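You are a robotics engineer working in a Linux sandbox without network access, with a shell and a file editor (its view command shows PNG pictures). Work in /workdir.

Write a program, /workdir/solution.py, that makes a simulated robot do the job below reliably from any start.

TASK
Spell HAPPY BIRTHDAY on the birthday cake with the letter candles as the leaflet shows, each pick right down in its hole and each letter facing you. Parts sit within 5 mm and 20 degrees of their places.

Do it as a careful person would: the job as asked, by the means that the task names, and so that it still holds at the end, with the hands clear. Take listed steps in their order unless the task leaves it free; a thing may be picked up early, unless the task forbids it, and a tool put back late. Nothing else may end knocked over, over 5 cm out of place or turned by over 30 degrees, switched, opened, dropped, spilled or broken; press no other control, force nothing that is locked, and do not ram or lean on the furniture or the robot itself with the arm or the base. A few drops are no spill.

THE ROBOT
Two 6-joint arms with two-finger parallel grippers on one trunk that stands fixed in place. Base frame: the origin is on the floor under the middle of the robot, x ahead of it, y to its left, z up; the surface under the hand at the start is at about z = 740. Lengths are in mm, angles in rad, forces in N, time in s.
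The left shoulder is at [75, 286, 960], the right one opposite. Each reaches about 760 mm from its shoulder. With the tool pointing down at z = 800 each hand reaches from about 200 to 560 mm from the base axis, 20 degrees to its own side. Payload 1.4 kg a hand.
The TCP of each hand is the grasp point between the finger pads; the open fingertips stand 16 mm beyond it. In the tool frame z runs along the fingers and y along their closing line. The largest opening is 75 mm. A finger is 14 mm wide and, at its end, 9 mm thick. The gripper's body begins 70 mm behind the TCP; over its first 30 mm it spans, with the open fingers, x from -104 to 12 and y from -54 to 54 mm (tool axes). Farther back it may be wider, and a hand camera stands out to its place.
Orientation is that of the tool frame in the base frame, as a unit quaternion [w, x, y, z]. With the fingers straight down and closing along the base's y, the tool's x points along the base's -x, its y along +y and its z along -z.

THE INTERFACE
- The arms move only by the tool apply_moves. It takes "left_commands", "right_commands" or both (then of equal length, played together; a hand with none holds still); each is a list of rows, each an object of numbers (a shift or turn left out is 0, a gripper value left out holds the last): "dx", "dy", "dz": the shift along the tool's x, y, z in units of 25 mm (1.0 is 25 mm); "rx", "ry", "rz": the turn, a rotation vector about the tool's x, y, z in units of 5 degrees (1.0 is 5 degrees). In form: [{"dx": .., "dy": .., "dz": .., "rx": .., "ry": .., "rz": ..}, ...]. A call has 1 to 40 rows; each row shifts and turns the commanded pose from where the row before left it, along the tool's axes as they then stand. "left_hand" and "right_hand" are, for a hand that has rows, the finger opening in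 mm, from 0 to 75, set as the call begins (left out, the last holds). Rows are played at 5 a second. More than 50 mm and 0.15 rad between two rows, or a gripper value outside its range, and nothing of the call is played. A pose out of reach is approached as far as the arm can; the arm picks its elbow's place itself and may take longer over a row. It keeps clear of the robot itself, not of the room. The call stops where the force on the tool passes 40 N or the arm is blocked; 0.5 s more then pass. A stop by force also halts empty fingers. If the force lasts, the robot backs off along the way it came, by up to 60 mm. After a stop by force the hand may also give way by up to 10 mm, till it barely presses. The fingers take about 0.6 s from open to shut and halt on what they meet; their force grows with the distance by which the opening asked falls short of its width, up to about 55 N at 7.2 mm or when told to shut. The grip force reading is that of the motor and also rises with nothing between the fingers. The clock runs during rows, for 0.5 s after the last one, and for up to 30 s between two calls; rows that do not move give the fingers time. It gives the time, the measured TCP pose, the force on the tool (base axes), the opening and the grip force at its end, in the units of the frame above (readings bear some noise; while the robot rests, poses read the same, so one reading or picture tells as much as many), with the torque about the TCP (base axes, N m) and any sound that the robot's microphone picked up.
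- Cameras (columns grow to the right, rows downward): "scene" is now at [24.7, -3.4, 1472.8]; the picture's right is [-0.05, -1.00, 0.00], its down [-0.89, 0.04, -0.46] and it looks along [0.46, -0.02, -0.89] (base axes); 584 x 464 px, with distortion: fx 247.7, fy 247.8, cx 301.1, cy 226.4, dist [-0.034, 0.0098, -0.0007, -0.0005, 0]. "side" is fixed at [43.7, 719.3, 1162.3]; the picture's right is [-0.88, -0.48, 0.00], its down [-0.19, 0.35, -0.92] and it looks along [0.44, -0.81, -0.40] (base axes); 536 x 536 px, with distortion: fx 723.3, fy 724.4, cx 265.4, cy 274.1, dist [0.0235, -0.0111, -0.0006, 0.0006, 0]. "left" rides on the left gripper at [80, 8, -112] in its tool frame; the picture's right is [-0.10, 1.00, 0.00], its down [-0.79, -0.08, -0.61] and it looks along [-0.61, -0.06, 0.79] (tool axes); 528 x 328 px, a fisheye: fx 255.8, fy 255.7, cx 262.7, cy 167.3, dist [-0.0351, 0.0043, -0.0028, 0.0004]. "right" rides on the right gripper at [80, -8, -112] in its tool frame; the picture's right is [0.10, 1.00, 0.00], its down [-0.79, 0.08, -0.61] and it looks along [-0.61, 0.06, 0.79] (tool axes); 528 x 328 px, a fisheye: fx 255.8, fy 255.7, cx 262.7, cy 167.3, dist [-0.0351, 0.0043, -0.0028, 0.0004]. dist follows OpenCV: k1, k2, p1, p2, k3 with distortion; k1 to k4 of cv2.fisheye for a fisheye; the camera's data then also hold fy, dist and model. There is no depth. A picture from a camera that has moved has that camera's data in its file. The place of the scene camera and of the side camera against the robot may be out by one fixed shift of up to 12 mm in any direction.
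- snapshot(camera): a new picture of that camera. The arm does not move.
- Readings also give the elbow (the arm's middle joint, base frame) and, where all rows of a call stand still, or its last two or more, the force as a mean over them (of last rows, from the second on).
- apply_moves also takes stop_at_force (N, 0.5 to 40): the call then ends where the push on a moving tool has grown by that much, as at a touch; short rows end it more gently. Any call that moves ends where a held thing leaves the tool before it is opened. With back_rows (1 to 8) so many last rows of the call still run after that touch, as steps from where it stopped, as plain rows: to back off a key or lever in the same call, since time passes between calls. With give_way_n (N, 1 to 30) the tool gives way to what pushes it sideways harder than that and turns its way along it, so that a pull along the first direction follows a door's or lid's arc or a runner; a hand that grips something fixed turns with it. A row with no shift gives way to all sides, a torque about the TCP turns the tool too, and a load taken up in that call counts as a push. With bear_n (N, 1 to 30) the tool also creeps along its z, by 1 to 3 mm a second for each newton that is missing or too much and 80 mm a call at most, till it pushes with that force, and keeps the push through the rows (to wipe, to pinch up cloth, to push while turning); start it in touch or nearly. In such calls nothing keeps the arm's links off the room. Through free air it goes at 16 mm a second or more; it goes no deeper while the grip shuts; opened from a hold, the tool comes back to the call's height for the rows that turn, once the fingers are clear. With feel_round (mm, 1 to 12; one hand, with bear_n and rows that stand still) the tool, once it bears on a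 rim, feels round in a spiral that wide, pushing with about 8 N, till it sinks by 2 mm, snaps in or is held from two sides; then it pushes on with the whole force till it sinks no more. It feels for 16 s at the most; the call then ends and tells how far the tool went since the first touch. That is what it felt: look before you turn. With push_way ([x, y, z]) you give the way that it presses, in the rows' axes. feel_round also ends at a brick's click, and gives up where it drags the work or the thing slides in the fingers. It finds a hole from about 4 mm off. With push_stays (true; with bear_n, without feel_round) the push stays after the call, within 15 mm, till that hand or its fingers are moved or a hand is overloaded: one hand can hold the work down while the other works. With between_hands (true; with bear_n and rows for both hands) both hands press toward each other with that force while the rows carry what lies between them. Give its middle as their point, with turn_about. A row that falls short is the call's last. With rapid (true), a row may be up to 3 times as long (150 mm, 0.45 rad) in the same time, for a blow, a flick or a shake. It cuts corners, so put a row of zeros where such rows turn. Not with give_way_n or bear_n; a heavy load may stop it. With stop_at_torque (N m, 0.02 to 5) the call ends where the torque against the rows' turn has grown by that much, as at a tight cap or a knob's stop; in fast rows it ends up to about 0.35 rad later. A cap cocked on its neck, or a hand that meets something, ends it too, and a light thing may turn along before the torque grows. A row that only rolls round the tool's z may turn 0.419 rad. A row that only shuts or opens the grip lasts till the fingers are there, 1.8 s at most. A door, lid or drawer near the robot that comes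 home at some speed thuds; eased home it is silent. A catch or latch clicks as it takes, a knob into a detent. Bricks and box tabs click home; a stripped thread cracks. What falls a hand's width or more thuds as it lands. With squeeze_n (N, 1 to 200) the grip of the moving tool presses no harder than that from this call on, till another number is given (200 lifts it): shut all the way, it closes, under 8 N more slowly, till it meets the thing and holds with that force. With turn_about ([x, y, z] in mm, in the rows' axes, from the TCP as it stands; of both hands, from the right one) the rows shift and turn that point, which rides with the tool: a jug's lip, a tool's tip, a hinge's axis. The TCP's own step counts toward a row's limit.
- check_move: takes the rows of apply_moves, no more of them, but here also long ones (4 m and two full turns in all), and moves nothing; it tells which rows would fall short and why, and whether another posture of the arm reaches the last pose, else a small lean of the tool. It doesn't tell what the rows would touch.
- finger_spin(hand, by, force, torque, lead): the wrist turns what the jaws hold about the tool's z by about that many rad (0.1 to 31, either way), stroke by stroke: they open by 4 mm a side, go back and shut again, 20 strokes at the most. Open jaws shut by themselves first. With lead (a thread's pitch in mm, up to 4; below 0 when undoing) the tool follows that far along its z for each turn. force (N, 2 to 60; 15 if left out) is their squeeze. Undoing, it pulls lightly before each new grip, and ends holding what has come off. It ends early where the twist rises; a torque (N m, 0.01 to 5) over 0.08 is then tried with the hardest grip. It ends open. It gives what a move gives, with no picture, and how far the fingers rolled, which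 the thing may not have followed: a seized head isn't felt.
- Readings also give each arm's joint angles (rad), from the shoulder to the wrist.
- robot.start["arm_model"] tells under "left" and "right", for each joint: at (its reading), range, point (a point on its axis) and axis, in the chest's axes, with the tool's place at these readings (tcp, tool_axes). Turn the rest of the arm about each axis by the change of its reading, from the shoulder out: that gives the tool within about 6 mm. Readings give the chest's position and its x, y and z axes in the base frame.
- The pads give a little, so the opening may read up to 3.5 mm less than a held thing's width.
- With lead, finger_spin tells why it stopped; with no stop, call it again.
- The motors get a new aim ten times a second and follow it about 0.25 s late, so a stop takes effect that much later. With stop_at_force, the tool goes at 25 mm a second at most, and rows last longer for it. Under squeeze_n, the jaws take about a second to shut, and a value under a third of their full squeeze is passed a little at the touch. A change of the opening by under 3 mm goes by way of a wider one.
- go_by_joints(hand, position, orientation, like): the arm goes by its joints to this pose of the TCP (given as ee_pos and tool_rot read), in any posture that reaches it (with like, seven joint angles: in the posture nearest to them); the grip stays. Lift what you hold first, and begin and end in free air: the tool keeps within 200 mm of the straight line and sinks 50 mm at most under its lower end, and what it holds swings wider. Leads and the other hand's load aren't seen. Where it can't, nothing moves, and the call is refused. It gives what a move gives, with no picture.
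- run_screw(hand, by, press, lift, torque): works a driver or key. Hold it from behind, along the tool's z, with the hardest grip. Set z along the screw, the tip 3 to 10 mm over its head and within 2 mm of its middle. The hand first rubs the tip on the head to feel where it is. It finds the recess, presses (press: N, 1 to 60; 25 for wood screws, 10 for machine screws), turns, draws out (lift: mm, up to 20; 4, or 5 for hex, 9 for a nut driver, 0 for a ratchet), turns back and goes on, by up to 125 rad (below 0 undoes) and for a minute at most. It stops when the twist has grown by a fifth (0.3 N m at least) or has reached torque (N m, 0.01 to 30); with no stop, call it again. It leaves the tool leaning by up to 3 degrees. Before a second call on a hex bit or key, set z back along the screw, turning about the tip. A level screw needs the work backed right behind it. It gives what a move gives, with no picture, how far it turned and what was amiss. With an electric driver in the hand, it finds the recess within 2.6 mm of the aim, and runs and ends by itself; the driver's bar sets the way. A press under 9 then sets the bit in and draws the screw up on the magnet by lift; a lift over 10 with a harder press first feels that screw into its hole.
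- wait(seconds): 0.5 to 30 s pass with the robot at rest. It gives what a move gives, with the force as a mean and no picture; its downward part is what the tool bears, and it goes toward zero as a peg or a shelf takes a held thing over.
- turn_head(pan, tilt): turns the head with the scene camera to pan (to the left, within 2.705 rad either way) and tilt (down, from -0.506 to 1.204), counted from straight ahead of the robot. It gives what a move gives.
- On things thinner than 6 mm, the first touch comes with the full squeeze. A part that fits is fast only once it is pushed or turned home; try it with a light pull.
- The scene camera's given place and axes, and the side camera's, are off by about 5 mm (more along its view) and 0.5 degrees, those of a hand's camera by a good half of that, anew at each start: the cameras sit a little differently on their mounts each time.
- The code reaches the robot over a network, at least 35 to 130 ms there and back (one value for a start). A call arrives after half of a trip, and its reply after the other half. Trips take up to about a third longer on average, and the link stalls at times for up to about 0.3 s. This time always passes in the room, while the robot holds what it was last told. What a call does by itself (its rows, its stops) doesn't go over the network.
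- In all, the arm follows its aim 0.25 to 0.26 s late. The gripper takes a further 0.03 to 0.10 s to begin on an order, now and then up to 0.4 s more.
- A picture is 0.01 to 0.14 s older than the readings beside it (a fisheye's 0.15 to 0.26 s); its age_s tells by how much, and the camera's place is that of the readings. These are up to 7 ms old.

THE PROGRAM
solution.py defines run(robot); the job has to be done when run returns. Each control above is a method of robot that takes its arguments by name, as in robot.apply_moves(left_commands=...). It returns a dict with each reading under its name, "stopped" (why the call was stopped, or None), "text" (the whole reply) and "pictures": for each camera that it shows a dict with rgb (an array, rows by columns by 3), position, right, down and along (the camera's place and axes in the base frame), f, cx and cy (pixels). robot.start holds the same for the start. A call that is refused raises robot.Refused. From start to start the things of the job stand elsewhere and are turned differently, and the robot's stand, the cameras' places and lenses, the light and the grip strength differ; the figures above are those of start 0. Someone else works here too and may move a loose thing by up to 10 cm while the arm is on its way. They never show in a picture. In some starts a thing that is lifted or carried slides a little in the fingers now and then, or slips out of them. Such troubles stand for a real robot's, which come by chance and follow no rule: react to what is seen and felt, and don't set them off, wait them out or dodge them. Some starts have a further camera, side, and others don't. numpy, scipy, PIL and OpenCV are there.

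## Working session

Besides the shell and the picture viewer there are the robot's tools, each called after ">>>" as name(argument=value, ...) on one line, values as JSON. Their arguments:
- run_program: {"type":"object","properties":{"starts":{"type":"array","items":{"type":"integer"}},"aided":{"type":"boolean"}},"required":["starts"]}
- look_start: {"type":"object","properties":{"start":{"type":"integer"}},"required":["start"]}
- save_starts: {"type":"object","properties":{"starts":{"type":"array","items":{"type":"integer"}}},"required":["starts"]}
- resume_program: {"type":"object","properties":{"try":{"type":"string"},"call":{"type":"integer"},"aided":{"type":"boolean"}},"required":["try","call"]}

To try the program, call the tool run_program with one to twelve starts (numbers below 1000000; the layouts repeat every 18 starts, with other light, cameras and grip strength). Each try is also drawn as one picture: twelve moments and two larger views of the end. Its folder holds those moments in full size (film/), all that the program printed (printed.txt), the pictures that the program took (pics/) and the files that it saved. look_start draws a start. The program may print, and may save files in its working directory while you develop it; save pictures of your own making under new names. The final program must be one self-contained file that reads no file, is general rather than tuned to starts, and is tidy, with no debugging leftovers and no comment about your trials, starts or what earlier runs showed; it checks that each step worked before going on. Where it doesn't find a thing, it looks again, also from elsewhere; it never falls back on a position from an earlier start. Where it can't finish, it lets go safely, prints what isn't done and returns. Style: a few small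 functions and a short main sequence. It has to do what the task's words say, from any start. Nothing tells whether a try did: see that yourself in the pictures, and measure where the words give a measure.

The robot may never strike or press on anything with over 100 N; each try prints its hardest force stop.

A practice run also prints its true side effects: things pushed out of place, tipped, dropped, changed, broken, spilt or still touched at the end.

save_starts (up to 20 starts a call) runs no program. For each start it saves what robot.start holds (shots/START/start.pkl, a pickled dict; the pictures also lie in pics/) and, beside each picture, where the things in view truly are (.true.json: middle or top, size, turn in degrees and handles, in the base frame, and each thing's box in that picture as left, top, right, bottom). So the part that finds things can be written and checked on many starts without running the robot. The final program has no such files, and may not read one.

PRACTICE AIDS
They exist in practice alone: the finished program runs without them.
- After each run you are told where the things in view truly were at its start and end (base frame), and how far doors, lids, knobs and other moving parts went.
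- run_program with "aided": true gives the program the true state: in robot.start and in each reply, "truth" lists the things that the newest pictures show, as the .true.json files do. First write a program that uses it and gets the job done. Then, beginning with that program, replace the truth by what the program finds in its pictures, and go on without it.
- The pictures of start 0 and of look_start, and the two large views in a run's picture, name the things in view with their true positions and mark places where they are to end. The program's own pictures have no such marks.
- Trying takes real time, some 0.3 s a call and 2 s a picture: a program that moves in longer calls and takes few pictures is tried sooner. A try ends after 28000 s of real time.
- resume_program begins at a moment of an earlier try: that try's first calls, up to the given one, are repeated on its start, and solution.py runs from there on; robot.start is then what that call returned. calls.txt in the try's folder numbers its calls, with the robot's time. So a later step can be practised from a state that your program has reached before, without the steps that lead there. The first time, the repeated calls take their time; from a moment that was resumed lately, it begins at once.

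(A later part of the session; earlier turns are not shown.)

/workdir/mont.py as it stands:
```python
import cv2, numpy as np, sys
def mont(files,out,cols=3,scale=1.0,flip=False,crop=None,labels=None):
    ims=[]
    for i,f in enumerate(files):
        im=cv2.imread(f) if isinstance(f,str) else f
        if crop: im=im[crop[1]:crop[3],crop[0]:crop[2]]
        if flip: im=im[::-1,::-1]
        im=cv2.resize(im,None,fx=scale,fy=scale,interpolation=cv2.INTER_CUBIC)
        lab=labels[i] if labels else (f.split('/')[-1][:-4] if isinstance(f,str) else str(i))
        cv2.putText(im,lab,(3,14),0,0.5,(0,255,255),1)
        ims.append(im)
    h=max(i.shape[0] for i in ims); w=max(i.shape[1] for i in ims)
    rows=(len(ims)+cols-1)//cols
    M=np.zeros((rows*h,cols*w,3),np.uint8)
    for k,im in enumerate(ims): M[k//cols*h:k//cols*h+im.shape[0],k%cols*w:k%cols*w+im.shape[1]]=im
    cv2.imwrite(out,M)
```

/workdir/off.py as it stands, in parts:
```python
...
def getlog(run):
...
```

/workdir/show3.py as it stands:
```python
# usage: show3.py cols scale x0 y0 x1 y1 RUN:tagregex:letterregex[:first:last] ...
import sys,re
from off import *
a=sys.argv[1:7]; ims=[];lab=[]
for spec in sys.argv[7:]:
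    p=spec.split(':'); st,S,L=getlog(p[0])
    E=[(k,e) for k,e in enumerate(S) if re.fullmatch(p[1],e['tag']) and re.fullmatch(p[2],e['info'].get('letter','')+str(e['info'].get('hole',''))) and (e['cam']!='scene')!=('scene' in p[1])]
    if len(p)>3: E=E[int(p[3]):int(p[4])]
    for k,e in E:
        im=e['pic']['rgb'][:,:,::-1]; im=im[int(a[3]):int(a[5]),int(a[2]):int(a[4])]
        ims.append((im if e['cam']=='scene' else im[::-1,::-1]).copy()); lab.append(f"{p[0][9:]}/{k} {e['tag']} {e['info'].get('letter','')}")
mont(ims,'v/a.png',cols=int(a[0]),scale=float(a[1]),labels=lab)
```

>>> run_program(starts=[35,41,46,50,51,48,24], aided=true)

```text
start 35: the program ran to its end; ended at 886 s after 605 calls; force stops 0; side effects: none; picture: runs/019_start35/film.png
truly, at the start (base frame, mm): birthday cake middle [322.0, -95.0, 785.0], turned -97.0 degrees; red letter candle middle [420.0, -435.0, 779.0], turned -110.0 degrees; yellow letter candle middle [223.0, 157.0, 779.0], turned -97.0 degrees; blue letter candle middle [299.0, 201.0, 779.0], turned -97.0 degrees; blue letter candle middle [496.0, -434.0, 779.0], turned -110.0 degrees; green letter candle middle [229.0, 209.0, 779.0], turned -97.0 degrees; orange letter candle middle [294.0, 149.0, 779.0], turned -97.0 degrees; purple letter candle middle [385.0, -532.0, 779.0], turned -110.0 degrees; teal letter candle middle [236.0, 260.0, 779.0], turned -97.0 degrees; pink letter candle middle [460.0, -531.0, 779.0], turned -110.0 degrees; red letter candle middle [305.0, 252.0, 779.0], turned -97.0 degrees; brown letter candle middle [439.0, -386.0, 779.0], turned -110.0 degrees; yellow letter candle middle [478.0, -483.0, 779.0], turned -110.0 degrees; green letter candle middle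 [403.0, -483.0, 779.0], turned -110.0 degrees; pale candle block middle [280.0, 202.0, 755.0], turned -97.0 degrees; dark candle block middle [459.0, -477.0, 755.0], turned -110.0 degrees
truly, at the end (base frame, mm): birthday cake middle [386.0, -71.0, 785.0], turned -89.0 degrees; red letter candle middle [356.0, -86.0, 807.0], turned -89.0 degrees; yellow letter candle middle [412.0, -43.0, 807.0], turned -89.0 degrees; blue letter candle middle [413.0, -69.0, 807.0], turned -89.0 degrees; blue letter candle middle [414.0, -96.0, 807.0], turned -89.0 degrees; green letter candle middle [415.0, -124.0, 807.0], turned -89.0 degrees; orange letter candle middle [354.0, 22.0, 807.0], turned -89.0 degrees; purple letter candle middle [354.0, -4.0, 807.0], turned -89.0 degrees; teal letter candle middle [355.0, -31.0, 807.0], turned -88.0 degrees; pink letter candle middle [354.0, -58.0, 807.0], turned -90.0 degrees; red letter candle middle [411.0, -17.0, 807.0], turned -89.0 degrees; brown letter candle middle [357.0, -111.0, 807.0], turned -89.0 degrees; yellow letter candle middle [358.0, -137.0, 807.0], turned -89.0 degrees; green letter candle middle [358.0, -163.0, 807.0], turned -89.0 degrees; dark candle block middle [458.0, -476.0, 755.0], turned -110.0 degrees; pale candle block middle [316.0, 202.0, 755.0], turned -97.0 degrees
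The cake reads HAPPY BIRTHDAY.

start 41: the program ran to its end; ended at 962 s after 646 calls; force stops 0; side effects: none; picture: runs/019_start41/film.png
truly, at the start (base frame, mm): birthday cake middle [472.0, 40.0, 785.0], turned 173.0 degrees; red letter candle middle [530.0, -263.0, 779.0], turned -87.0 degrees; yellow letter candle middle [371.0, 267.0, 779.0], turned -107.0 degrees; blue letter candle middle [454.0, 297.0, 779.0], turned -107.0 degrees; blue letter candle middle [599.0, -231.0, 779.0], turned -87.0 degrees; green letter candle middle [386.0, 317.0, 779.0], turned -107.0 degrees; orange letter candle middle [439.0, 247.0, 779.0], turned -107.0 degrees; purple letter candle middle [536.0, -365.0, 779.0], turned -87.0 degrees; teal letter candle middle [401.0, 367.0, 779.0], turned -107.0 degrees; pink letter candle middle [605.0, -335.0, 779.0], turned -87.0 degrees; red letter candle middle [468.0, 347.0, 779.0], turned -107.0 degrees; brown letter candle middle [528.0, -209.0, 779.0], turned -87.0 degrees; yellow letter candle middle [602.0, -283.0, 779.0], turned -87.0 degrees; green letter candle middle [533.0, -313.0, 779.0], turned -87.0 degrees; pale candle block middle [434.0, 302.0, 755.0], turned -107.0 degrees; dark candle block middle [582.0, -285.0, 755.0], turned -87.0 degrees
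truly, at the end (base frame, mm): birthday cake middle [435.0, 10.0, 785.0], turned -89.0 degrees; red letter candle middle [405.0, -5.0, 807.0], turned -89.0 degrees; yellow letter candle middle [462.0, 38.0, 807.0], turned -89.0 degrees; blue letter candle middle [461.0, 11.0, 807.0], turned -90.0 degrees; blue letter candle middle [463.0, -15.0, 807.0], turned -90.0 degrees; green letter candle middle [463.0, -42.0, 807.0], turned -89.0 degrees; orange letter candle middle [404.0, 103.0, 807.0], turned -89.0 degrees; purple letter candle middle [404.0, 77.0, 807.0], turned -88.0 degrees; teal letter candle middle [405.0, 50.0, 807.0], turned -89.0 degrees; pink letter candle middle [404.0, 23.0, 807.0], turned -89.0 degrees; red letter candle middle [461.0, 64.0, 807.0], turned -89.0 degrees; brown letter candle middle [406.0, -29.0, 807.0], turned -90.0 degrees; yellow letter candle middle [407.0, -57.0, 807.0], turned -91.0 degrees; green letter candle middle [406.0, -83.0, 807.0], turned -90.0 degrees; pale candle block middle [434.0, 302.0, 755.0], turned -107.0 degrees; dark candle block middle [557.0, -283.0, 755.0], turned -83.0 degrees
10 D the D doesn't stand in its hole
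The cake reads HAPPY BIRTHDAY.

start 46: the program ran to its end; ended at 948 s after 603 calls; force stops 0; side effects: none; picture: runs/019_start46/film.png
truly, at the start (base frame, mm): birthday cake middle [518.0, -34.0, 785.0], turned 159.0 degrees; red letter candle middle [512.0, -336.0, 779.0], turned -86.0 degrees; yellow letter candle middle [479.0, 265.0, 779.0], turned -86.0 degrees; blue letter candle middle [546.0, 322.0, 779.0], turned -86.0 degrees; blue letter candle middle [580.0, -304.0, 779.0], turned -86.0 degrees; green letter candle middle [476.0, 317.0, 779.0], turned -86.0 degrees; orange letter candle middle [550.0, 270.0, 779.0], turned -86.0 degrees; purple letter candle middle [519.0, -438.0, 779.0], turned -86.0 degrees; teal letter candle middle [473.0, 369.0, 779.0], turned -86.0 degrees; pink letter candle middle [587.0, -408.0, 779.0], turned -86.0 degrees; red letter candle middle [542.0, 373.0, 779.0], turned -86.0 degrees; brown letter candle middle [509.0, -283.0, 779.0], turned -86.0 degrees; yellow letter candle middle [583.0, -356.0, 779.0], turned -86.0 degrees; green letter candle middle [515.0, -387.0, 779.0], turned -86.0 degrees; pale candle block middle [526.0, 320.0, 755.0], turned -86.0 degrees; dark candle block middle [564.0, -358.0, 755.0], turned -86.0 degrees
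truly, at the end (base frame, mm): birthday cake middle [412.0, -2.0, 785.0], turned -91.0 degrees; red letter candle middle [382.0, -14.0, 807.0], turned -91.0 degrees; yellow letter candle middle [440.0, 25.0, 807.0], turned -90.0 degrees; blue letter candle middle [439.0, -1.0, 807.0], turned -91.0 degrees; blue letter candle middle [439.0, -28.0, 807.0], turned -91.0 degrees; green letter candle middle [438.0, -54.0, 807.0], turned -91.0 degrees; orange letter candle middle [383.0, 92.0, 807.0], turned -91.0 degrees; purple letter candle middle [383.0, 66.0, 807.0], turned -90.0 degrees; teal letter candle middle [383.0, 39.0, 807.0], turned -91.0 degrees; pink letter candle middle [382.0, 11.0, 807.0], turned -91.0 degrees; red letter candle middle [440.0, 52.0, 807.0], turned -91.0 degrees; brown letter candle middle [382.0, -40.0, 807.0], turned -91.0 degrees; yellow letter candle middle [382.0, -67.0, 807.0], turned -91.0 degrees; green letter candle middle [382.0, -93.0, 807.0], turned -91.0 degrees; dark candle block middle [528.0, -352.0, 755.0], turned -81.0 degrees; pale candle block middle [526.0, 320.0, 755.0], turned -86.0 degrees
The cake reads HAPPY BIRTHDAY.

start 50: the program ran to its end; ended at 913 s after 598 calls; force stops 0; side effects: none; picture: runs/019_start50/film.png
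truly, at the start (base frame, mm): birthday cake middle [350.0, 91.0, 785.0], turned 35.0 degrees; red letter candle middle [327.0, -203.0, 779.0], turned -85.0 degrees; yellow letter candle middle [394.0, 373.0, 779.0], turned -99.0 degrees; blue letter candle middle [472.0, 414.0, 779.0], turned -99.0 degrees; blue letter candle middle [395.0, -170.0, 779.0], turned -85.0 degrees; green letter candle middle [402.0, 425.0, 779.0], turned -99.0 degrees; orange letter candle middle [465.0, 362.0, 779.0], turned -99.0 degrees; purple letter candle middle [336.0, -305.0, 779.0], turned -85.0 degrees; teal letter candle middle [411.0, 476.0, 779.0], turned -99.0 degrees; pink letter candle middle [403.0, -274.0, 779.0], turned -85.0 degrees; red letter candle middle [480.0, 465.0, 779.0], turned -99.0 degrees; brown letter candle middle [323.0, -150.0, 779.0], turned -85.0 degrees; yellow letter candle middle [399.0, -222.0, 779.0], turned -85.0 degrees; green letter candle middle [331.0, -254.0, 779.0], turned -85.0 degrees; dark candle block middle [380.0, -224.0, 755.0], turned -85.0 degrees; pale candle block middle [452.0, 416.0, 755.0], turned -99.0 degrees
truly, at the end (base frame, mm): birthday cake middle [416.0, 43.0, 785.0], turned -92.0 degrees; red letter candle middle [386.0, 30.0, 807.0], turned -91.0 degrees; yellow letter candle middle [443.0, 69.0, 807.0], turned -91.0 degrees; blue letter candle middle [444.0, 43.0, 807.0], turned -91.0 degrees; blue letter candle middle [442.0, 16.0, 807.0], turned -92.0 degrees; green letter candle middle [441.0, -10.0, 807.0], turned -92.0 degrees; orange letter candle middle [390.0, 138.0, 807.0], turned -92.0 degrees; purple letter candle middle [389.0, 111.0, 807.0], turned -93.0 degrees; teal letter candle middle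 [388.0, 85.0, 807.0], turned -91.0 degrees; pink letter candle middle [386.0, 58.0, 807.0], turned -92.0 degrees; red letter candle middle [446.0, 96.0, 807.0], turned -91.0 degrees; brown letter candle middle [385.0, 5.0, 807.0], turned -92.0 degrees; yellow letter candle middle [383.0, -21.0, 807.0], turned -92.0 degrees; green letter candle middle [383.0, -48.0, 807.0], turned -92.0 degrees; pale candle block middle [453.0, 416.0, 755.0], turned -99.0 degrees; dark candle block middle [379.0, -224.0, 755.0], turned -85.0 degrees
The cake reads HAPPY BIRTHDAY.

start 51: the program ran to its end; ended at 882 s after 646 calls; force stops 0; side effects: none; picture: runs/019_start51/film.png
truly, at the start (base frame, mm): birthday cake middle [338.0, 78.0, 785.0], turned -171.0 degrees; red letter candle middle [339.0, -286.0, 779.0], turned -61.0 degrees; yellow letter candle middle [277.0, 314.0, 779.0], turned -78.0 degrees; blue letter candle middle [336.0, 380.0, 779.0], turned -78.0 degrees; blue letter candle middle [388.0, -227.0, 779.0], turned -61.0 degrees; green letter candle middle [267.0, 365.0, 779.0], turned -78.0 degrees; orange letter candle middle [347.0, 329.0, 779.0], turned -78.0 degrees; purple letter candle middle [389.0, -375.0, 779.0], turned -61.0 degrees; teal letter candle middle [256.0, 416.0, 779.0], turned -78.0 degrees; pink letter candle middle [438.0, -319.0, 779.0], turned -61.0 degrees; red letter candle middle [325.0, 430.0, 779.0], turned -78.0 degrees; brown letter candle middle [314.0, -239.0, 779.0], turned -61.0 degrees; yellow letter candle middle [412.0, -273.0, 779.0], turned -61.0 degrees; green letter candle middle [364.0, -330.0, 779.0], turned -61.0 degrees; pale candle block middle [316.0, 375.0, 755.0],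 turned -78.0 degrees; candle leaflet middle [617.0, 84.0, 873.0], turned -92.0 degrees
truly, at the end (base frame, mm): birthday cake middle [410.0, 1.0, 785.0], turned -92.0 degrees; red letter candle middle [339.0, -286.0, 779.0], turned -61.0 degrees; yellow letter candle middle [437.0, 27.0, 807.0], turned -92.0 degrees; blue letter candle middle [328.0, 408.0, 780.0], turned 27.0 degrees; blue letter candle middle [388.0, -227.0, 779.0], turned -61.0 degrees; green letter candle middle [267.0, 365.0, 779.0], turned -78.0 degrees; orange letter candle middle [347.0, 329.0, 779.0], turned -78.0 degrees; purple letter candle middle [389.0, -375.0, 779.0], turned -61.0 degrees; teal letter candle middle [256.0, 416.0, 779.0], turned -78.0 degrees; pink letter candle middle [438.0, -319.0, 779.0], turned -61.0 degrees; red letter candle middle [438.0, 54.0, 807.0], turned -92.0 degrees; brown letter candle middle [314.0, -239.0, 779.0], turned -61.0 degrees; yellow letter candle middle [412.0, -273.0, 779.0], turned -61.0 degrees; green letter candle middle [364.0, -330.0, 779.0], turned -61.0 degrees; pale candle block middle [317.0, 375.0, 755.0], turned -78.0 degrees; dark candle block middle [396.0, -283.0, 755.0], turned -61.0 degrees
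2 P the pick doesn't find its hole
2 P the pick doesn't find its hole
2 P the pick doesn't find its hole
2 P the pick doesn't find its hole
2 P the pick doesn't find its hole
Stopped: the pick doesn't find its hole.
Not done: P in hole 3, P in hole 4, Y in hole 5, B in hole 6, I in hole 7, R in hole 8, T in hole 9, H in hole 10, D in hole 11, A in hole 12, Y in hole 13

start 48: the program ran to its end; ended at 835 s after 568 calls; force stops 0; side effects: none; picture: runs/019_start48/film.png
truly, at the start (base frame, mm): birthday cake middle [380.0, 91.0, 785.0], turned -92.0 degrees; red letter candle middle [446.0, -152.0, 779.0], turned -96.0 degrees; yellow letter candle middle [397.0, 319.0, 779.0], turned -62.0 degrees; blue letter candle middle [435.0, 398.0, 779.0], turned -62.0 degrees; blue letter candle middle [519.0, -132.0, 779.0], turned -96.0 degrees; green letter candle middle [373.0, 365.0, 779.0], turned -62.0 degrees; orange letter candle middle [460.0, 352.0, 779.0], turned -62.0 degrees; purple letter candle middle [435.0, -254.0, 779.0], turned -96.0 degrees; teal letter candle middle [349.0, 411.0, 779.0], turned -62.0 degrees; pink letter candle middle [507.0, -236.0, 779.0], turned -96.0 degrees; red letter candle middle [410.0, 444.0, 779.0], turned -62.0 degrees; brown letter candle middle [453.0, -99.0, 779.0], turned -96.0 degrees; yellow letter candle middle [513.0, -184.0, 779.0], turned -96.0 degrees; green letter candle middle [441.0, -202.0, 779.0], turned -96.0 degrees; pale candle block middle [418.0, 388.0, 755.0], turned -62.0 degrees; dark candle block middle [494.0, -182.0, 755.0], turned -96.0 degrees
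truly, at the end (base frame, mm): birthday cake middle [380.0, 91.0, 785.0], turned -92.0 degrees; red letter candle middle [349.0, 78.0, 807.0], turned -92.0 degrees; yellow letter candle middle [407.0, 118.0, 807.0], turned -92.0 degrees; blue letter candle middle [407.0, 91.0, 807.0], turned -92.0 degrees; blue letter candle middle [406.0, 65.0, 807.0], turned -92.0 degrees; green letter candle middle [405.0, 37.0, 807.0], turned -92.0 degrees; orange letter candle middle [353.0, 186.0, 807.0], turned -92.0 degrees; purple letter candle middle [352.0, 159.0, 807.0], turned -92.0 degrees; teal letter candle middle [351.0, 133.0, 807.0], turned -92.0 degrees; pink letter candle middle [351.0, 106.0, 807.0], turned -92.0 degrees; red letter candle middle [408.0, 144.0, 807.0], turned -92.0 degrees; brown letter candle middle [349.0, 53.0, 807.0], turned -92.0 degrees; yellow letter candle middle [348.0, 27.0, 807.0], turned -92.0 degrees; green letter candle middle [347.0, 0.0, 807.0], turned -92.0 degrees; pale candle block middle [417.0, 388.0, 755.0], turned -62.0 degrees
10 D the D doesn't stand in its hole
The cake reads HAPPY BIRTHDAY.

start 24: the program ran to its end; ended at 1206 s after 832 calls; force stops 0; side effects: none; picture: runs/019_start24/film.png
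truly, at the start (base frame, mm): birthday cake middle [321.0, 20.0, 785.0], turned 164.0 degrees; red letter candle middle [284.0, -211.0, 779.0], turned -108.0 degrees; yellow letter candle middle [228.0, 222.0, 779.0], turned -66.0 degrees; blue letter candle middle [271.0, 299.0, 779.0], turned -66.0 degrees; blue letter candle middle [359.0, -207.0, 779.0], turned -108.0 degrees; green letter candle middle [207.0, 270.0, 779.0], turned -66.0 degrees; orange letter candle middle [293.0, 252.0, 779.0], turned -66.0 degrees; purple letter candle middle [251.0, -308.0, 779.0], turned -108.0 degrees; teal letter candle middle [186.0, 317.0, 779.0], turned -66.0 degrees; pink letter candle middle [326.0, -306.0, 779.0], turned -108.0 degrees; red letter candle middle [249.0, 346.0, 779.0], turned -66.0 degrees; brown letter candle middle [301.0, -160.0, 779.0], turned -108.0 degrees; yellow letter candle middle [342.0, -256.0, 779.0], turned -108.0 degrees; green letter candle middle [268.0, -259.0, 779.0], turned -108.0 degrees; dark candle block middle [324.0, -251.0, 755.0], turned -108.0 degrees; pale candle block middle [253.0, 290.0, 755.0], turned -66.0 degrees
truly, at the end (base frame, mm): birthday cake middle [419.0, 24.0, 785.0], turned -90.0 degrees; red letter candle middle [389.0, 10.0, 807.0], turned -90.0 degrees; yellow letter candle middle [446.0, 51.0, 807.0], turned -89.0 degrees; blue letter candle middle [445.0, 25.0, 807.0], turned -90.0 degrees; blue letter candle middle [446.0, -1.0, 807.0], turned -90.0 degrees; green letter candle middle [446.0, -28.0, 807.0], turned -90.0 degrees; orange letter candle middle [389.0, 118.0, 807.0], turned -90.0 degrees; purple letter candle middle [389.0, 91.0, 807.0], turned -89.0 degrees; teal letter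 candle middle [389.0, 65.0, 807.0], turned -90.0 degrees; pink letter candle middle [389.0, 38.0, 807.0], turned -90.0 degrees; red letter candle middle [445.0, 78.0, 807.0], turned -90.0 degrees; brown letter candle middle [389.0, -16.0, 807.0], turned -90.0 degrees; yellow letter candle middle [388.0, -43.0, 807.0], turned -90.0 degrees; green letter candle middle [390.0, -68.0, 807.0], turned -90.0 degrees; pale candle block middle [294.0, 290.0, 755.0], turned -65.0 degrees; dark candle block middle [322.0, -250.0, 755.0], turned -109.0 degrees
7 R the R isn't where it should be
10 D the fingers haven't shut on the D
10 D the fingers haven't shut on the D
The cake reads HAPPY BIRTHDAY.
```

```bash
cd /workdir && awk '/===== 2 P/{f=1} f' runs/019_start51/dev.txt | head -32 | cut -c1-230; python show3.py 4 1.5 130 0 400 220 '019_start51:above|at|station|aisle|miss:P2?:0:12'
```

```text
===== 2 P 325.3
standing [320.8 392.1 747.8] -80 ([336.0, 380.0, 779.0], -78.0, 2)
grip 0 20 checks 0
fit above [317.4 392.4 750.3] -79 0.8
fit at [317.3 392.5 748.4] -79 0.82
check 0.57 0.57
rings 9 [ 0.1 -0.4 -0.8] [-0.1  0.3 -0.2]
aisle tip [ 0.  -0.2  1.3] w 7.4 ([420.0, -2.0, 858.0], -92.0, 3)
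rings 8 [0.3 0.2 1.1] [0.  0.  0.1]
lower [ 1.  -0.4 13.8] [0.3 0.1 9.4] [ 1.1 -0.5  7.1] [ -0.3   0.  -10.8] push [ -0.1  -0.3 -10.8] lag [ 2.8 -2.  12.1]
rings 7 [-0.2  0.4  1.3] [-0.   0.1  0.1]
MISS [-8.5  0.6  9.8] ([437.0, 2.0, 820.0], -92.0, 3)
aisle tip [ 0. -0.  0.] w 7.4 ([420.0, -6.0, 841.0], -92.0, 2)
rings 8 [-0.4  0.8 -0.3] [-0. -0. -0.]
lower [ 0.2 -0.5 15.4] [-0.  -0.3 12. ] [ 0.6 -0.8 10.6] [ 2.  -1.5  7.6] push [1.5 2.  7.6] lag [ 4.1 -4.1 27.2]
rings 8 [-0.1 -0.7  2.2] [0.1 0.1 0.1]
MISS [ 8.1 -0.6 -9.3] ([437.0, -9.0, 829.0], -92.0, 3)
aisle tip [0.  0.  0.1] w 7.4 ([419.0, 2.0, 850.0], -92.0, 3)
rings 8 [-0.2 -0.3 -0.5] [-0.1  0.   0.1]
lower [ 0.2 -0.3 11.9] [-0.7  0.3  8.8] [ 1.6 -1.4  7.1] [ 0.3  0.1 -9.2] push [-0.2  0.3 -9.2] lag [ 2.  -2.1 13.8]
rings 7 [-0.1 -0.2  1.4] [-0.   0.1  0.1]
MISS [-6.9  0.5  8. ] ([437.0, 1.0, 822.0], -92.0, 3)
aisle tip [0.  0.1 0.1] w 7.4 ([420.0, -5.0, 842.0], -92.0, 3)
rings 8 [0.4 0.1 0.8] [ 0.1  0.  -0.1]
lower [ 0.9 -0.3 12.7] [0.1 0.4 8.8] [ 1.3 -0.6  8.3] [ 1.6 -1.   5.6] push [1.  1.6 5.6] lag [ 4.5 -2.8 28.7]
rings 7 [-0.4 -0.3  1.9] [-0.   0.   0.1]
MISS [ 6.7 -0.5 -7.7] ([437.0, -7.0, 829.0], -92.0, 4)
aisle tip [ 0. -0. -0.] w 7.4 ([420.0, 1.0, 848.0], -92.0, 3)
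rings 8 [-0.4 -0.1 -0.8] [-0.1  0.1  0.1]
lower [0.4 1.2 8.9] [1.5 0.4 6.6] [0.3 1.1 2.3] [  1.2   0.4 -14.2] push [ -0.6   1.1 -14.2] lag [ 5.  -0.  12.3]
rings 7 [ 0.6 -0.5  1.8] [-0.  0. -0.]
MISS [-11.8   0.9  13.6] ([437.0, 1.0, 816.0], -92.0, 3)
```

View /workdir/v/a.png

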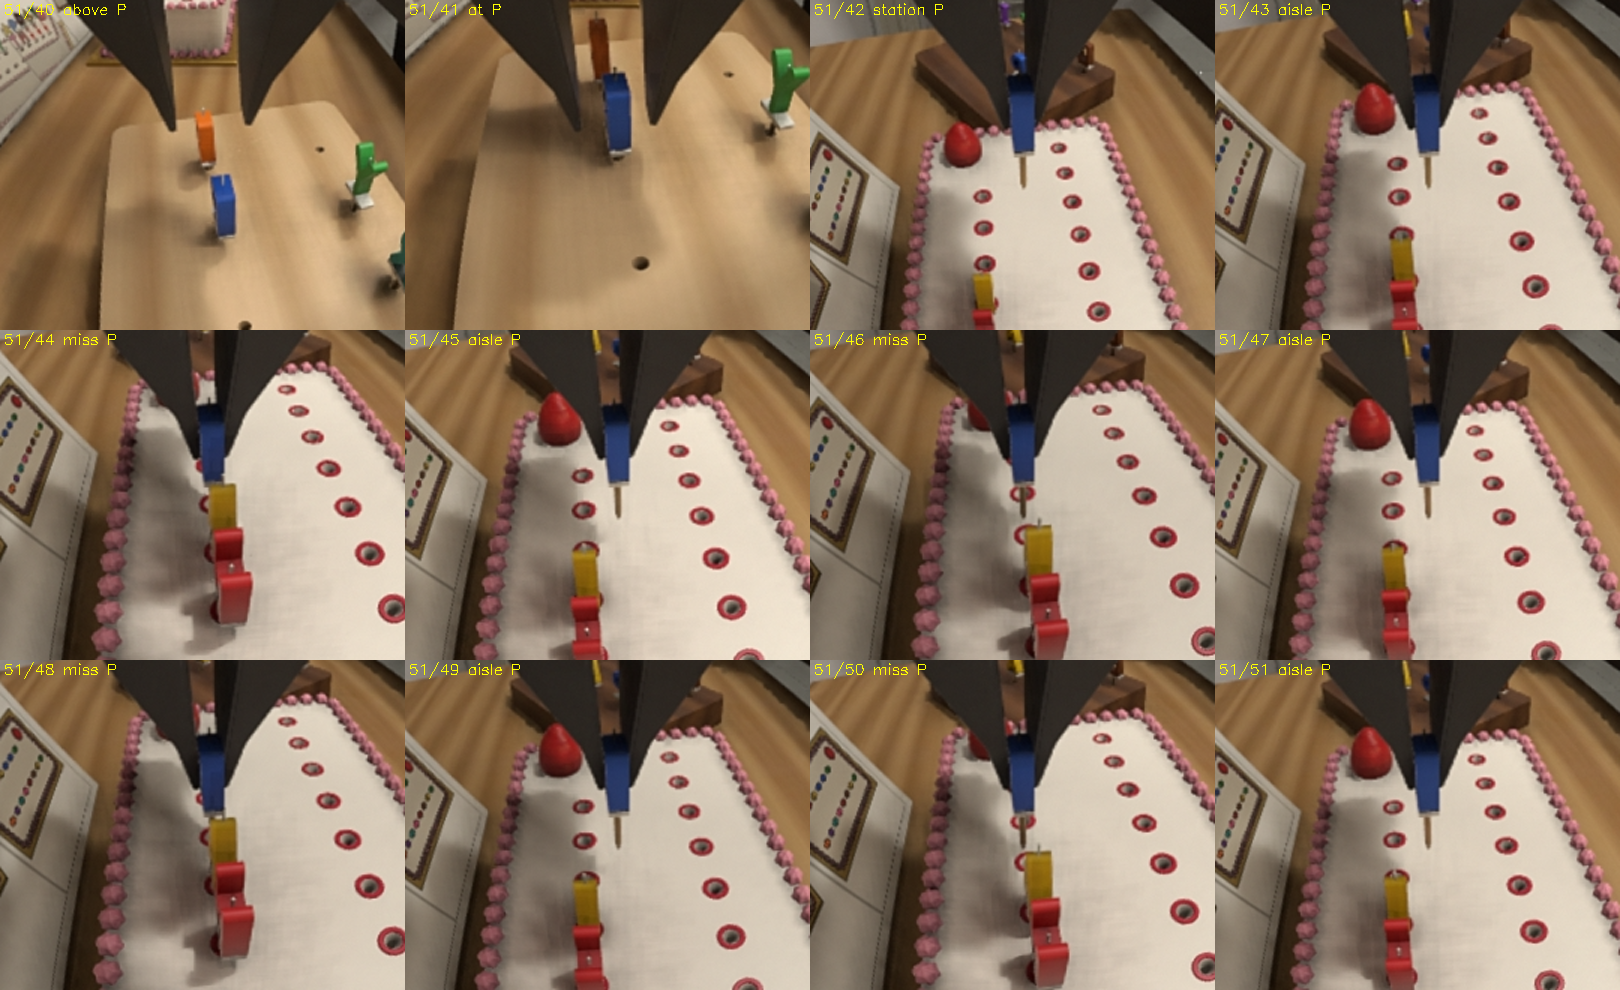

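```bash
cd /workdir && grep -h "^lower" runs/019_start{35,46,24}/dev.txt | awk 'NR%3==0' | cut -c1-150; awk '/===== 7 R/{f=1} /===== 8/{f=0} f' runs/019_start24/dev.txt | head -12 | cut -c1-200;  awk '/===== 10 D/{f=1} /===== 11/{f=0} f' runs/019_start24/dev.txt | grep -v "^\[\|^cake\|^tow" | head -24 | cut -c1-200; python show3.py 5 1.1 110 0 420 260 '019_start24:above|at:R:0:3' '019_start24:above|at|trouble:D(10)?:0:8' '019_start41:up:D10' '019_start48:up:D10' '018_start44:up:D10' '019_start46:up:D10'
```

```text
lower [ 0.8 -0.  -1.1] [  0.1   0.6 -19.3] [  0.9  -0.2 -23.6] [  0.7  -0.7 -23.6] push [  0.8   0.7 -23.6] lag [-1.2 -1.4 23.4]
lower [-0.9 -0.6  2.2] [ -0.9  -0.5 -16.5] [ -0.5  -0.3 -22.6] [ -0.8  -0.6 -23.3] push [  0.7  -0.8 -23.3] lag [-3.2 -1.9 20.3]
lower [-0.7 -0.1  1.2] [ -0.2   0.9 -16.5] [ -0.4   0.9 -24.3] [ -0.1   1.2 -24.3] push [ -1.3  -0.1 -24.3] lag [ 0.3 -0.5 19.2]
lower [-0.3  0.3  2.9] [ -0.3   2.5 -14.6] [ -0.5   2.4 -25.4] [  0.3   2.4 -26. ] push [ -2.4   0.4 -26. ] lag [ 1.5 -0.2 14.1]
lower [ 0.3 -0.1  1.4] [  1.2  -1.2 -16.1] [  0.8  -0.9 -22.9] [  0.2  -1.1 -24.7] push [  1.1   0.4 -24.7] lag [ 2.  -1.7 18.9]
lower [0.4 0.4 0.6] [  0.3   0.5 -16.8] [  0.6   0.3 -22.6] [  0.1  -0.6 -23.8] push [  0.6   0.1 -23.8] lag [ 1.6 -1.4 19.7]
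lower [-0.2  0.   0.5] [ -0.   -0.1 -16.7] [  0.1  -0.3 -23.9] [  0.5  -0.2 -24.3] push [  0.2   0.5 -24.3] lag [ 3.2 -0.1 19.3]
lower [-0.1  0.2  0.6] [ -0.3   0.5 -16.8] [ -0.4   0.5 -24.1] [ -0.1   0.4 -24.3] push [ -0.4  -0.1 -24.3] lag [ 1.9  1.4 19.1]
lower [-0.3  0.1  0.8] [  0.1  -1.2 -15.3] [  0.4  -1.3 -22.9] [  0.2  -1.4 -24. ] push [  1.3   0.2 -24. ] lag [ 3.2  2.3 19.5]
lower [ 0.9 -1.   1.2] [  1.   -0.6 -16.2] [  0.9  -0.7 -24.3] [  0.9   0.6 -24.2] push [ -0.6   0.8 -24.2] lag [ 0.3  1.6 19.3]
lower [-1.  -0.1  2.6] [ -0.2   1.1 -10.9] [ -0.2   1.1 -24. ] [ -0.2   1.2 -24.5] push [ -1.2  -0.2 -24.5] lag [-0.4  1.7 15.6]
lower [-0.3  0.8  8.9] [-0.4  0.7  6.4] [0.  1.1 1.4] [-0.1  1.6  0.4] push [-1.6 -0.1  0.4] lag [-2.3  3.3 19.8]
lower [-0.5  0.5  1.1] [ -0.5   0.5 -16.9] [ -0.4   0.1 -22.7] [ -0.8   0.4 -23.8] push [ -0.5  -0.8 -23.8] lag [-4.7  3.3 19.7]
===== 7 R 647.5
standing [224.4 326.4 749.5] -66 ([227.0, 317.0, 779.0], -65.0, 4)
grip 30 20 checks 23
fit above [223.1 325.1 750.8] -64 0.84
fit at [225.9 324.1 746.7] -60 0.0
TROUBLE the R isn't where it should be [(array([222.6, 325.9, 800.9]), 34.3), (array([ 231.9, -478.9,  977.4]), 20.6)]
[('birthd', [419.0, 24.0, 785.0], -90.0, 0), ('pale c', [294.0, 290.0, 755.0], -65.0, 0), ('dark c', [324.0, -251.0, 755.0], -108.0, 0)]
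cake [417.4  33.1] -89 room 193 511 [(array([293.3, 296.4]), -63), (array([ 330.6, -239.6]), -108)] gap 7
seated 7 0.0
seated 7 0.0
tow? left 222 278 0
tow? right 264 323 0
===== 10 D 887.1
standing [ 302.6 -159.7  748.2] -97 ([299.0, -161.0, 779.0], 161.0, 4)
grip 0 20 checks 2
fit above [ 306.6 -157.7  743.7] -97 0.38
fit at [ 308.6 -157.1  741.9] -98 0.19
width 19.1
TROUBLE the fingers haven't shut on the D [(array([234.3, 481.1, 980.8]), 20.8), (array([ 302.9, -159.4,  902.1]), 32.5)]
seated 10 0.01
seated 10 0.0
standing [ 302.8 -164.8  749.3] -79 ([302.0, -162.0, 779.0], 170.0, 3)
grip 0 20 checks 0
fit above [ 303.2 -164.2  749.1] -74 0.32
fit at [ 304.  -163.8  746.7] -73 0.22
width 20.1
TROUBLE the fingers haven't shut on the D [(array([233.6, 481.3, 979.3]), 74.7), (array([ 303. , -163.9,  902.9]), 33.0)]
seated 10 0.01
seated 10 0.01
standing [ 301.7 -160.2  749.3] -168 ([301.0, -161.0, 779.0], 171.0, 2)
grip 0 20 checks 0
fit above [ 302.1 -158.7  749.9] -176 0.38
fit at [ 303.  -157.3  747.9] 180 0.29
check 0.62 0.63
rings 2 [-1.7 -1.1  1. ] [-0.   0.  -0.5]
aisle tip [ 0.  -0.   2.4] w 8.0 ([406.0, -15.0, 843.0], -90.0, 1)
```

View /workdir/v/a.png

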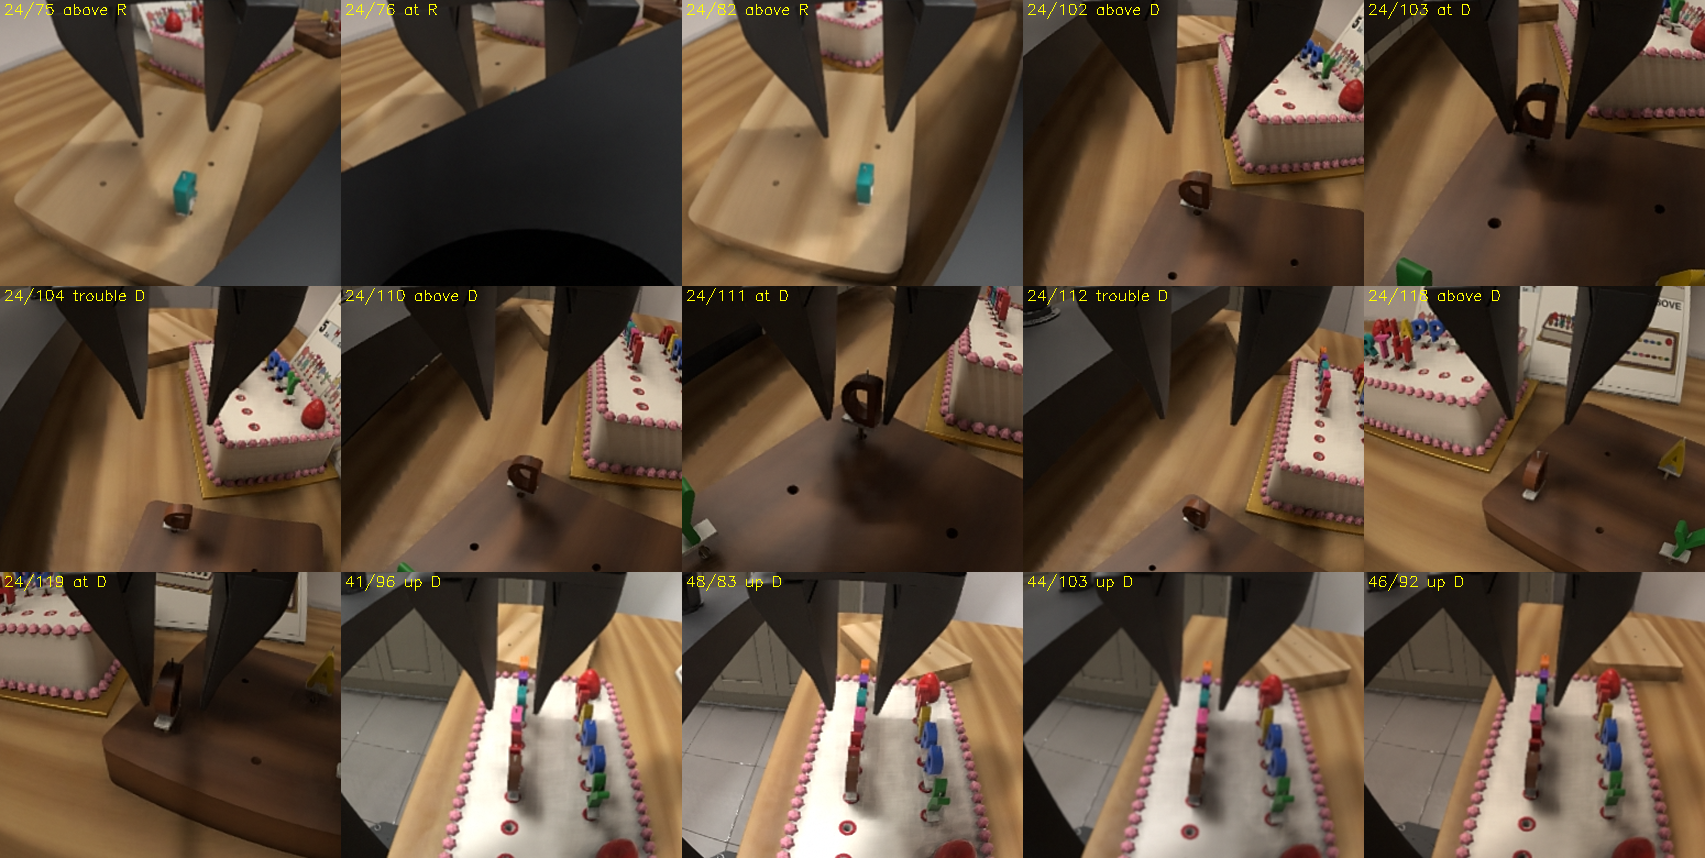

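```bash
cd /workdir && cat > an38.py <<'E'
# candles disturbed while standing in their block / cake: print yaw changes
from off import *
import numpy as np
for run in sorted(os.path.basename(d) for p in sys.argv[1:] for d in glob.glob('runs/'+p+'*')):
    st,S,L=getlog(run); last={}; out=[]
    for k,e in enumerate(S):
        T=e['truth'] or []
        bl={t['name'][:4]:t for t in T if 'block' in t['name']}
        for t in T:
            if 'letter' in t['name'] and t['centre'][2]<783:
                b=bl.get('pale' if t['centre'][1]>0 else 'dark')
                if b is None: continue
                key=(t['name'].split()[0],t['centre'][1]>0); rel=(t['yaw']-b['yaw']+180)%360-180
                if abs((rel-last.get(key,(0,))[0]+180)%360-180)>12: out.append(f"{key[0]} {last.get(key,(0,0,''))[0]:.0f}->{rel:.0f} t{last.get(key,(0,0,''))[1]:.0f}-{e['t']:.0f} {e['tag']}")
                last[key]=(rel,e['t'],e['tag'])
    if out: print(run,out)
E
python an38.py 011 012 018 019; grep -E "^(stroke|cake|grip)" runs/019_start24/dev.txt | head -24 | cut -c1-170
```

```text
011_start1 ['pink 0->152 t608-632 survey', 'yellow 0->101 t726-745 survey']
011_start5 ['pink 0->-98 t529-551 survey']
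018_start41 ['teal 0->19 t785-906 scene']
018_start42 ['brown 0->-66 t210-231 room scene']
019_start24 ['brown 0->-91 t205-224 room scene']
019_start51 ['blue 0->105 t344-882 scene']
cake [321.5  27.7] 165 room 193 508 [(array([253.5, 293.8]), -66), (array([ 330.6, -239.6]), -108)] gap 24
grip 0 20 checks 9
cake [321.5  27.7] 165 room 193 508 [(array([293.3, 296.4]), -63), (array([ 330.6, -239.6]), -108)] gap 35
stroke 0.5 40 ([-35, 70, 0], [0, 1, 0]) 10 {1: array([ 3.5,  6.3, -0. ]), -1: array([-1.2, -6.1, -0. ])}
cake [345.4  32.1] -156 room 193 511 [(array([293.3, 296.4]), -63), (array([ 330.6, -239.6]), -108)] gap 8
stroke 1 65.65657756782451 ([120, 40, 0], [1, 0, 0]) -12 {1: array([ 4.2,  2. , -0. ]), -1: array([-3.8, -2.2, -0. ])}
cake [359.9  26.8] -90 room 193 508 [(array([293.3, 296.4]), -63), (array([ 330.6, -239.6]), -108)] gap 7
stroke 1 0.15657756782451315 ([120, 0, 0], [1, 0, 0]) 3.5203832353437576 {1: array([ 5. ,  8.4, -0.1]), -1: array([ 5. , -7.6, -0.1])}
cake [417.4  33.1] -89 room 193 511 [(array([293.3, 296.4]), -63), (array([ 330.6, -239.6]), -108)] gap 6
grip 0 20 checks 4
grip 0 20 checks 3
grip 0 20 checks 3
grip 0 28 checks 2
grip 0 28 checks 3
grip 0 20 checks 3
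grip 0 28 checks 3
grip 30 20 checks 23
cake [417.4  33.1] -89 room 193 511 [(array([293.3, 296.4]), -63), (array([ 330.6, -239.6]), -108)] gap 7
grip 15 12 checks 14
grip 0 20 checks 2
grip 0 20 checks 2
grip 0 20 checks 2
cake [417.4  33.1] -89 room 193 511 [(array([293.3, 296.4]), -63), (array([ 330.6, -239.6]), -108)] gap 7
grip 0 20 checks 0
```

```bash
cd /workdir && python - <<'E'
from off import *
import numpy as np
st,S,L=getlog('019_start24')
E=[(k,e) for k,e in enumerate(S) if e['cam']=='scene' and 170<e['t']<250]
ims=[e['pic']['rgb'][130:380,170:470,::-1].copy() for k,e in E]
mont(ims[:8],'v/a.png',cols=4,scale=1.5,labels=[f"{k} t{e['t']:.0f}" for k,e in E][:8])
for l in L:
    if l[0]=='move' and l[1]=='right' and 195<l[2]<228:
        T=l[3]['tool']; print(l[2],T[:3,3].round(),'z',T[:3,2].round(2),'x',T[:3,0].round(2))
E
```

```text
201.9 [225. -73. 891.] z [ 0.12  0.34 -0.93] x [-0.46  0.85  0.25]
205.3 [224. -71. 796.] z [ 0.12  0.34 -0.93] x [-0.46  0.85  0.25]
215.1 [ 393. -123.  790.] z [-0.27  0.24 -0.93] x [-0.96 -0.07  0.26]
216.7 [ 392. -123.  877.] z [-0.27  0.24 -0.93] x [-0.96 -0.07  0.26]
219.6 [ 393. -124.  901.] z [-0.26  0.25 -0.93] x [-0.96 -0.07  0.25]
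224.3 [ 232. -479.  978.] z [-0.  0. -1.] x [-1.   -0.01  0.  ]
```

View /workdir/v/a.png

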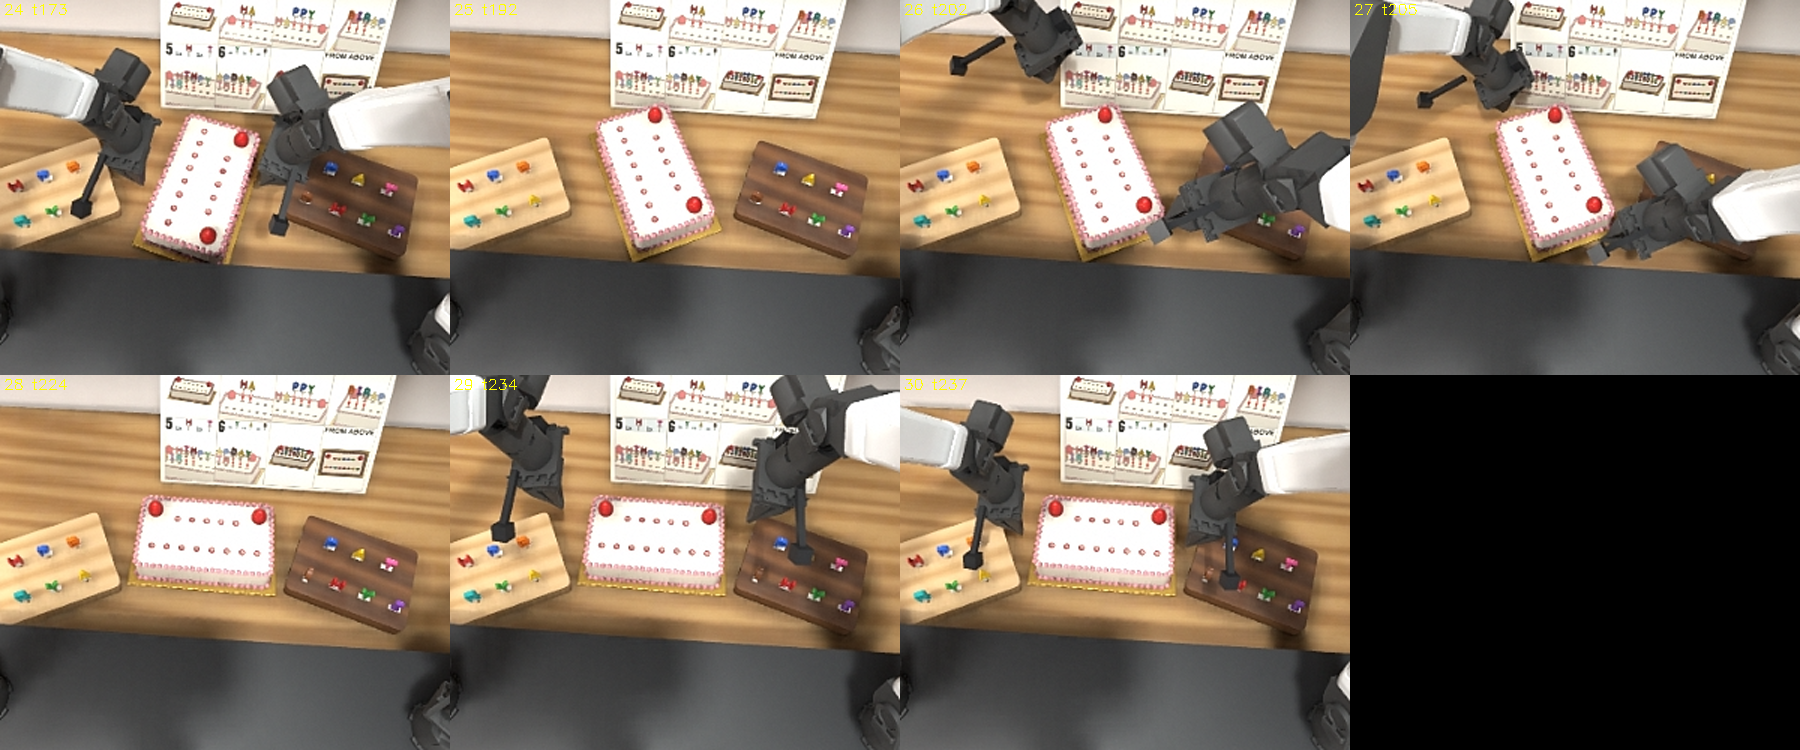

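```bash
cd /workdir && ls *.py | tr '\n' ' '; grep -l plan_stroke *.py; grep -h "^seated 10" runs/019_start{35,41,46,50,48}/dev.txt runs/018_start{31,42,44}/dev.txt | tr '\n' ' '; echo; grep -h "^seated" runs/019_start{35,41,46,50,48,24}/dev.txt | sort -k3 -n | head -24 | tr '\n' ' '
```

```text
an1.py an10.py an11.py an12.py an13.py an14.py an15.py an16.py an17.py an18.py an19.py an2.py an20.py an21.py an22.py an23.py an3.py an30.py an31.py an32.py an33.py an34.py an35.py an36.py an37.py an38.py an4.py an5.py an6.py an7.py an8.py an9.py exp_base.py final.py geo.py kin.py mont.py off.py show.py show2.py show3.py solution.py summ.py solution.py
seated 10 0.37 seated 10 0.21 seated 10 0.53 seated 10 0.25 seated 10 0.41 seated 10 0.37 seated 10 0.37 seated 10 0.44 seated 10 0.46 seated 10 0.39 seated 10 0.24 seated 10 0.4 seated 10 0.4 seated 10 0.41 seated 10 0.5 seated 10 0.0 seated 10 0.01 seated 10 0.0 seated 10 0.01 seated 10 0.43 seated 10 0.32 seated 10 0.24 seated 10 0.39 seated 10 0.37 
seated 10 0.0 seated 7 0.0 seated 7 0.0 seated 10 0.01 seated 10 0.01 seated 10 0.01 seated 10 0.21 seated 10 0.24 seated 10 0.25 seated 10 0.28 seated 10 0.37 seated 10 0.37 seated 10 0.37 seated 10 0.39 seated 10 0.4 seated 10 0.4 seated 9 0.4 seated 10 0.41 seated 4 0.41 seated 0 0.43 seated 10 0.44 seated 9 0.45 seated 0 0.46 seated 1 0.46 
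```

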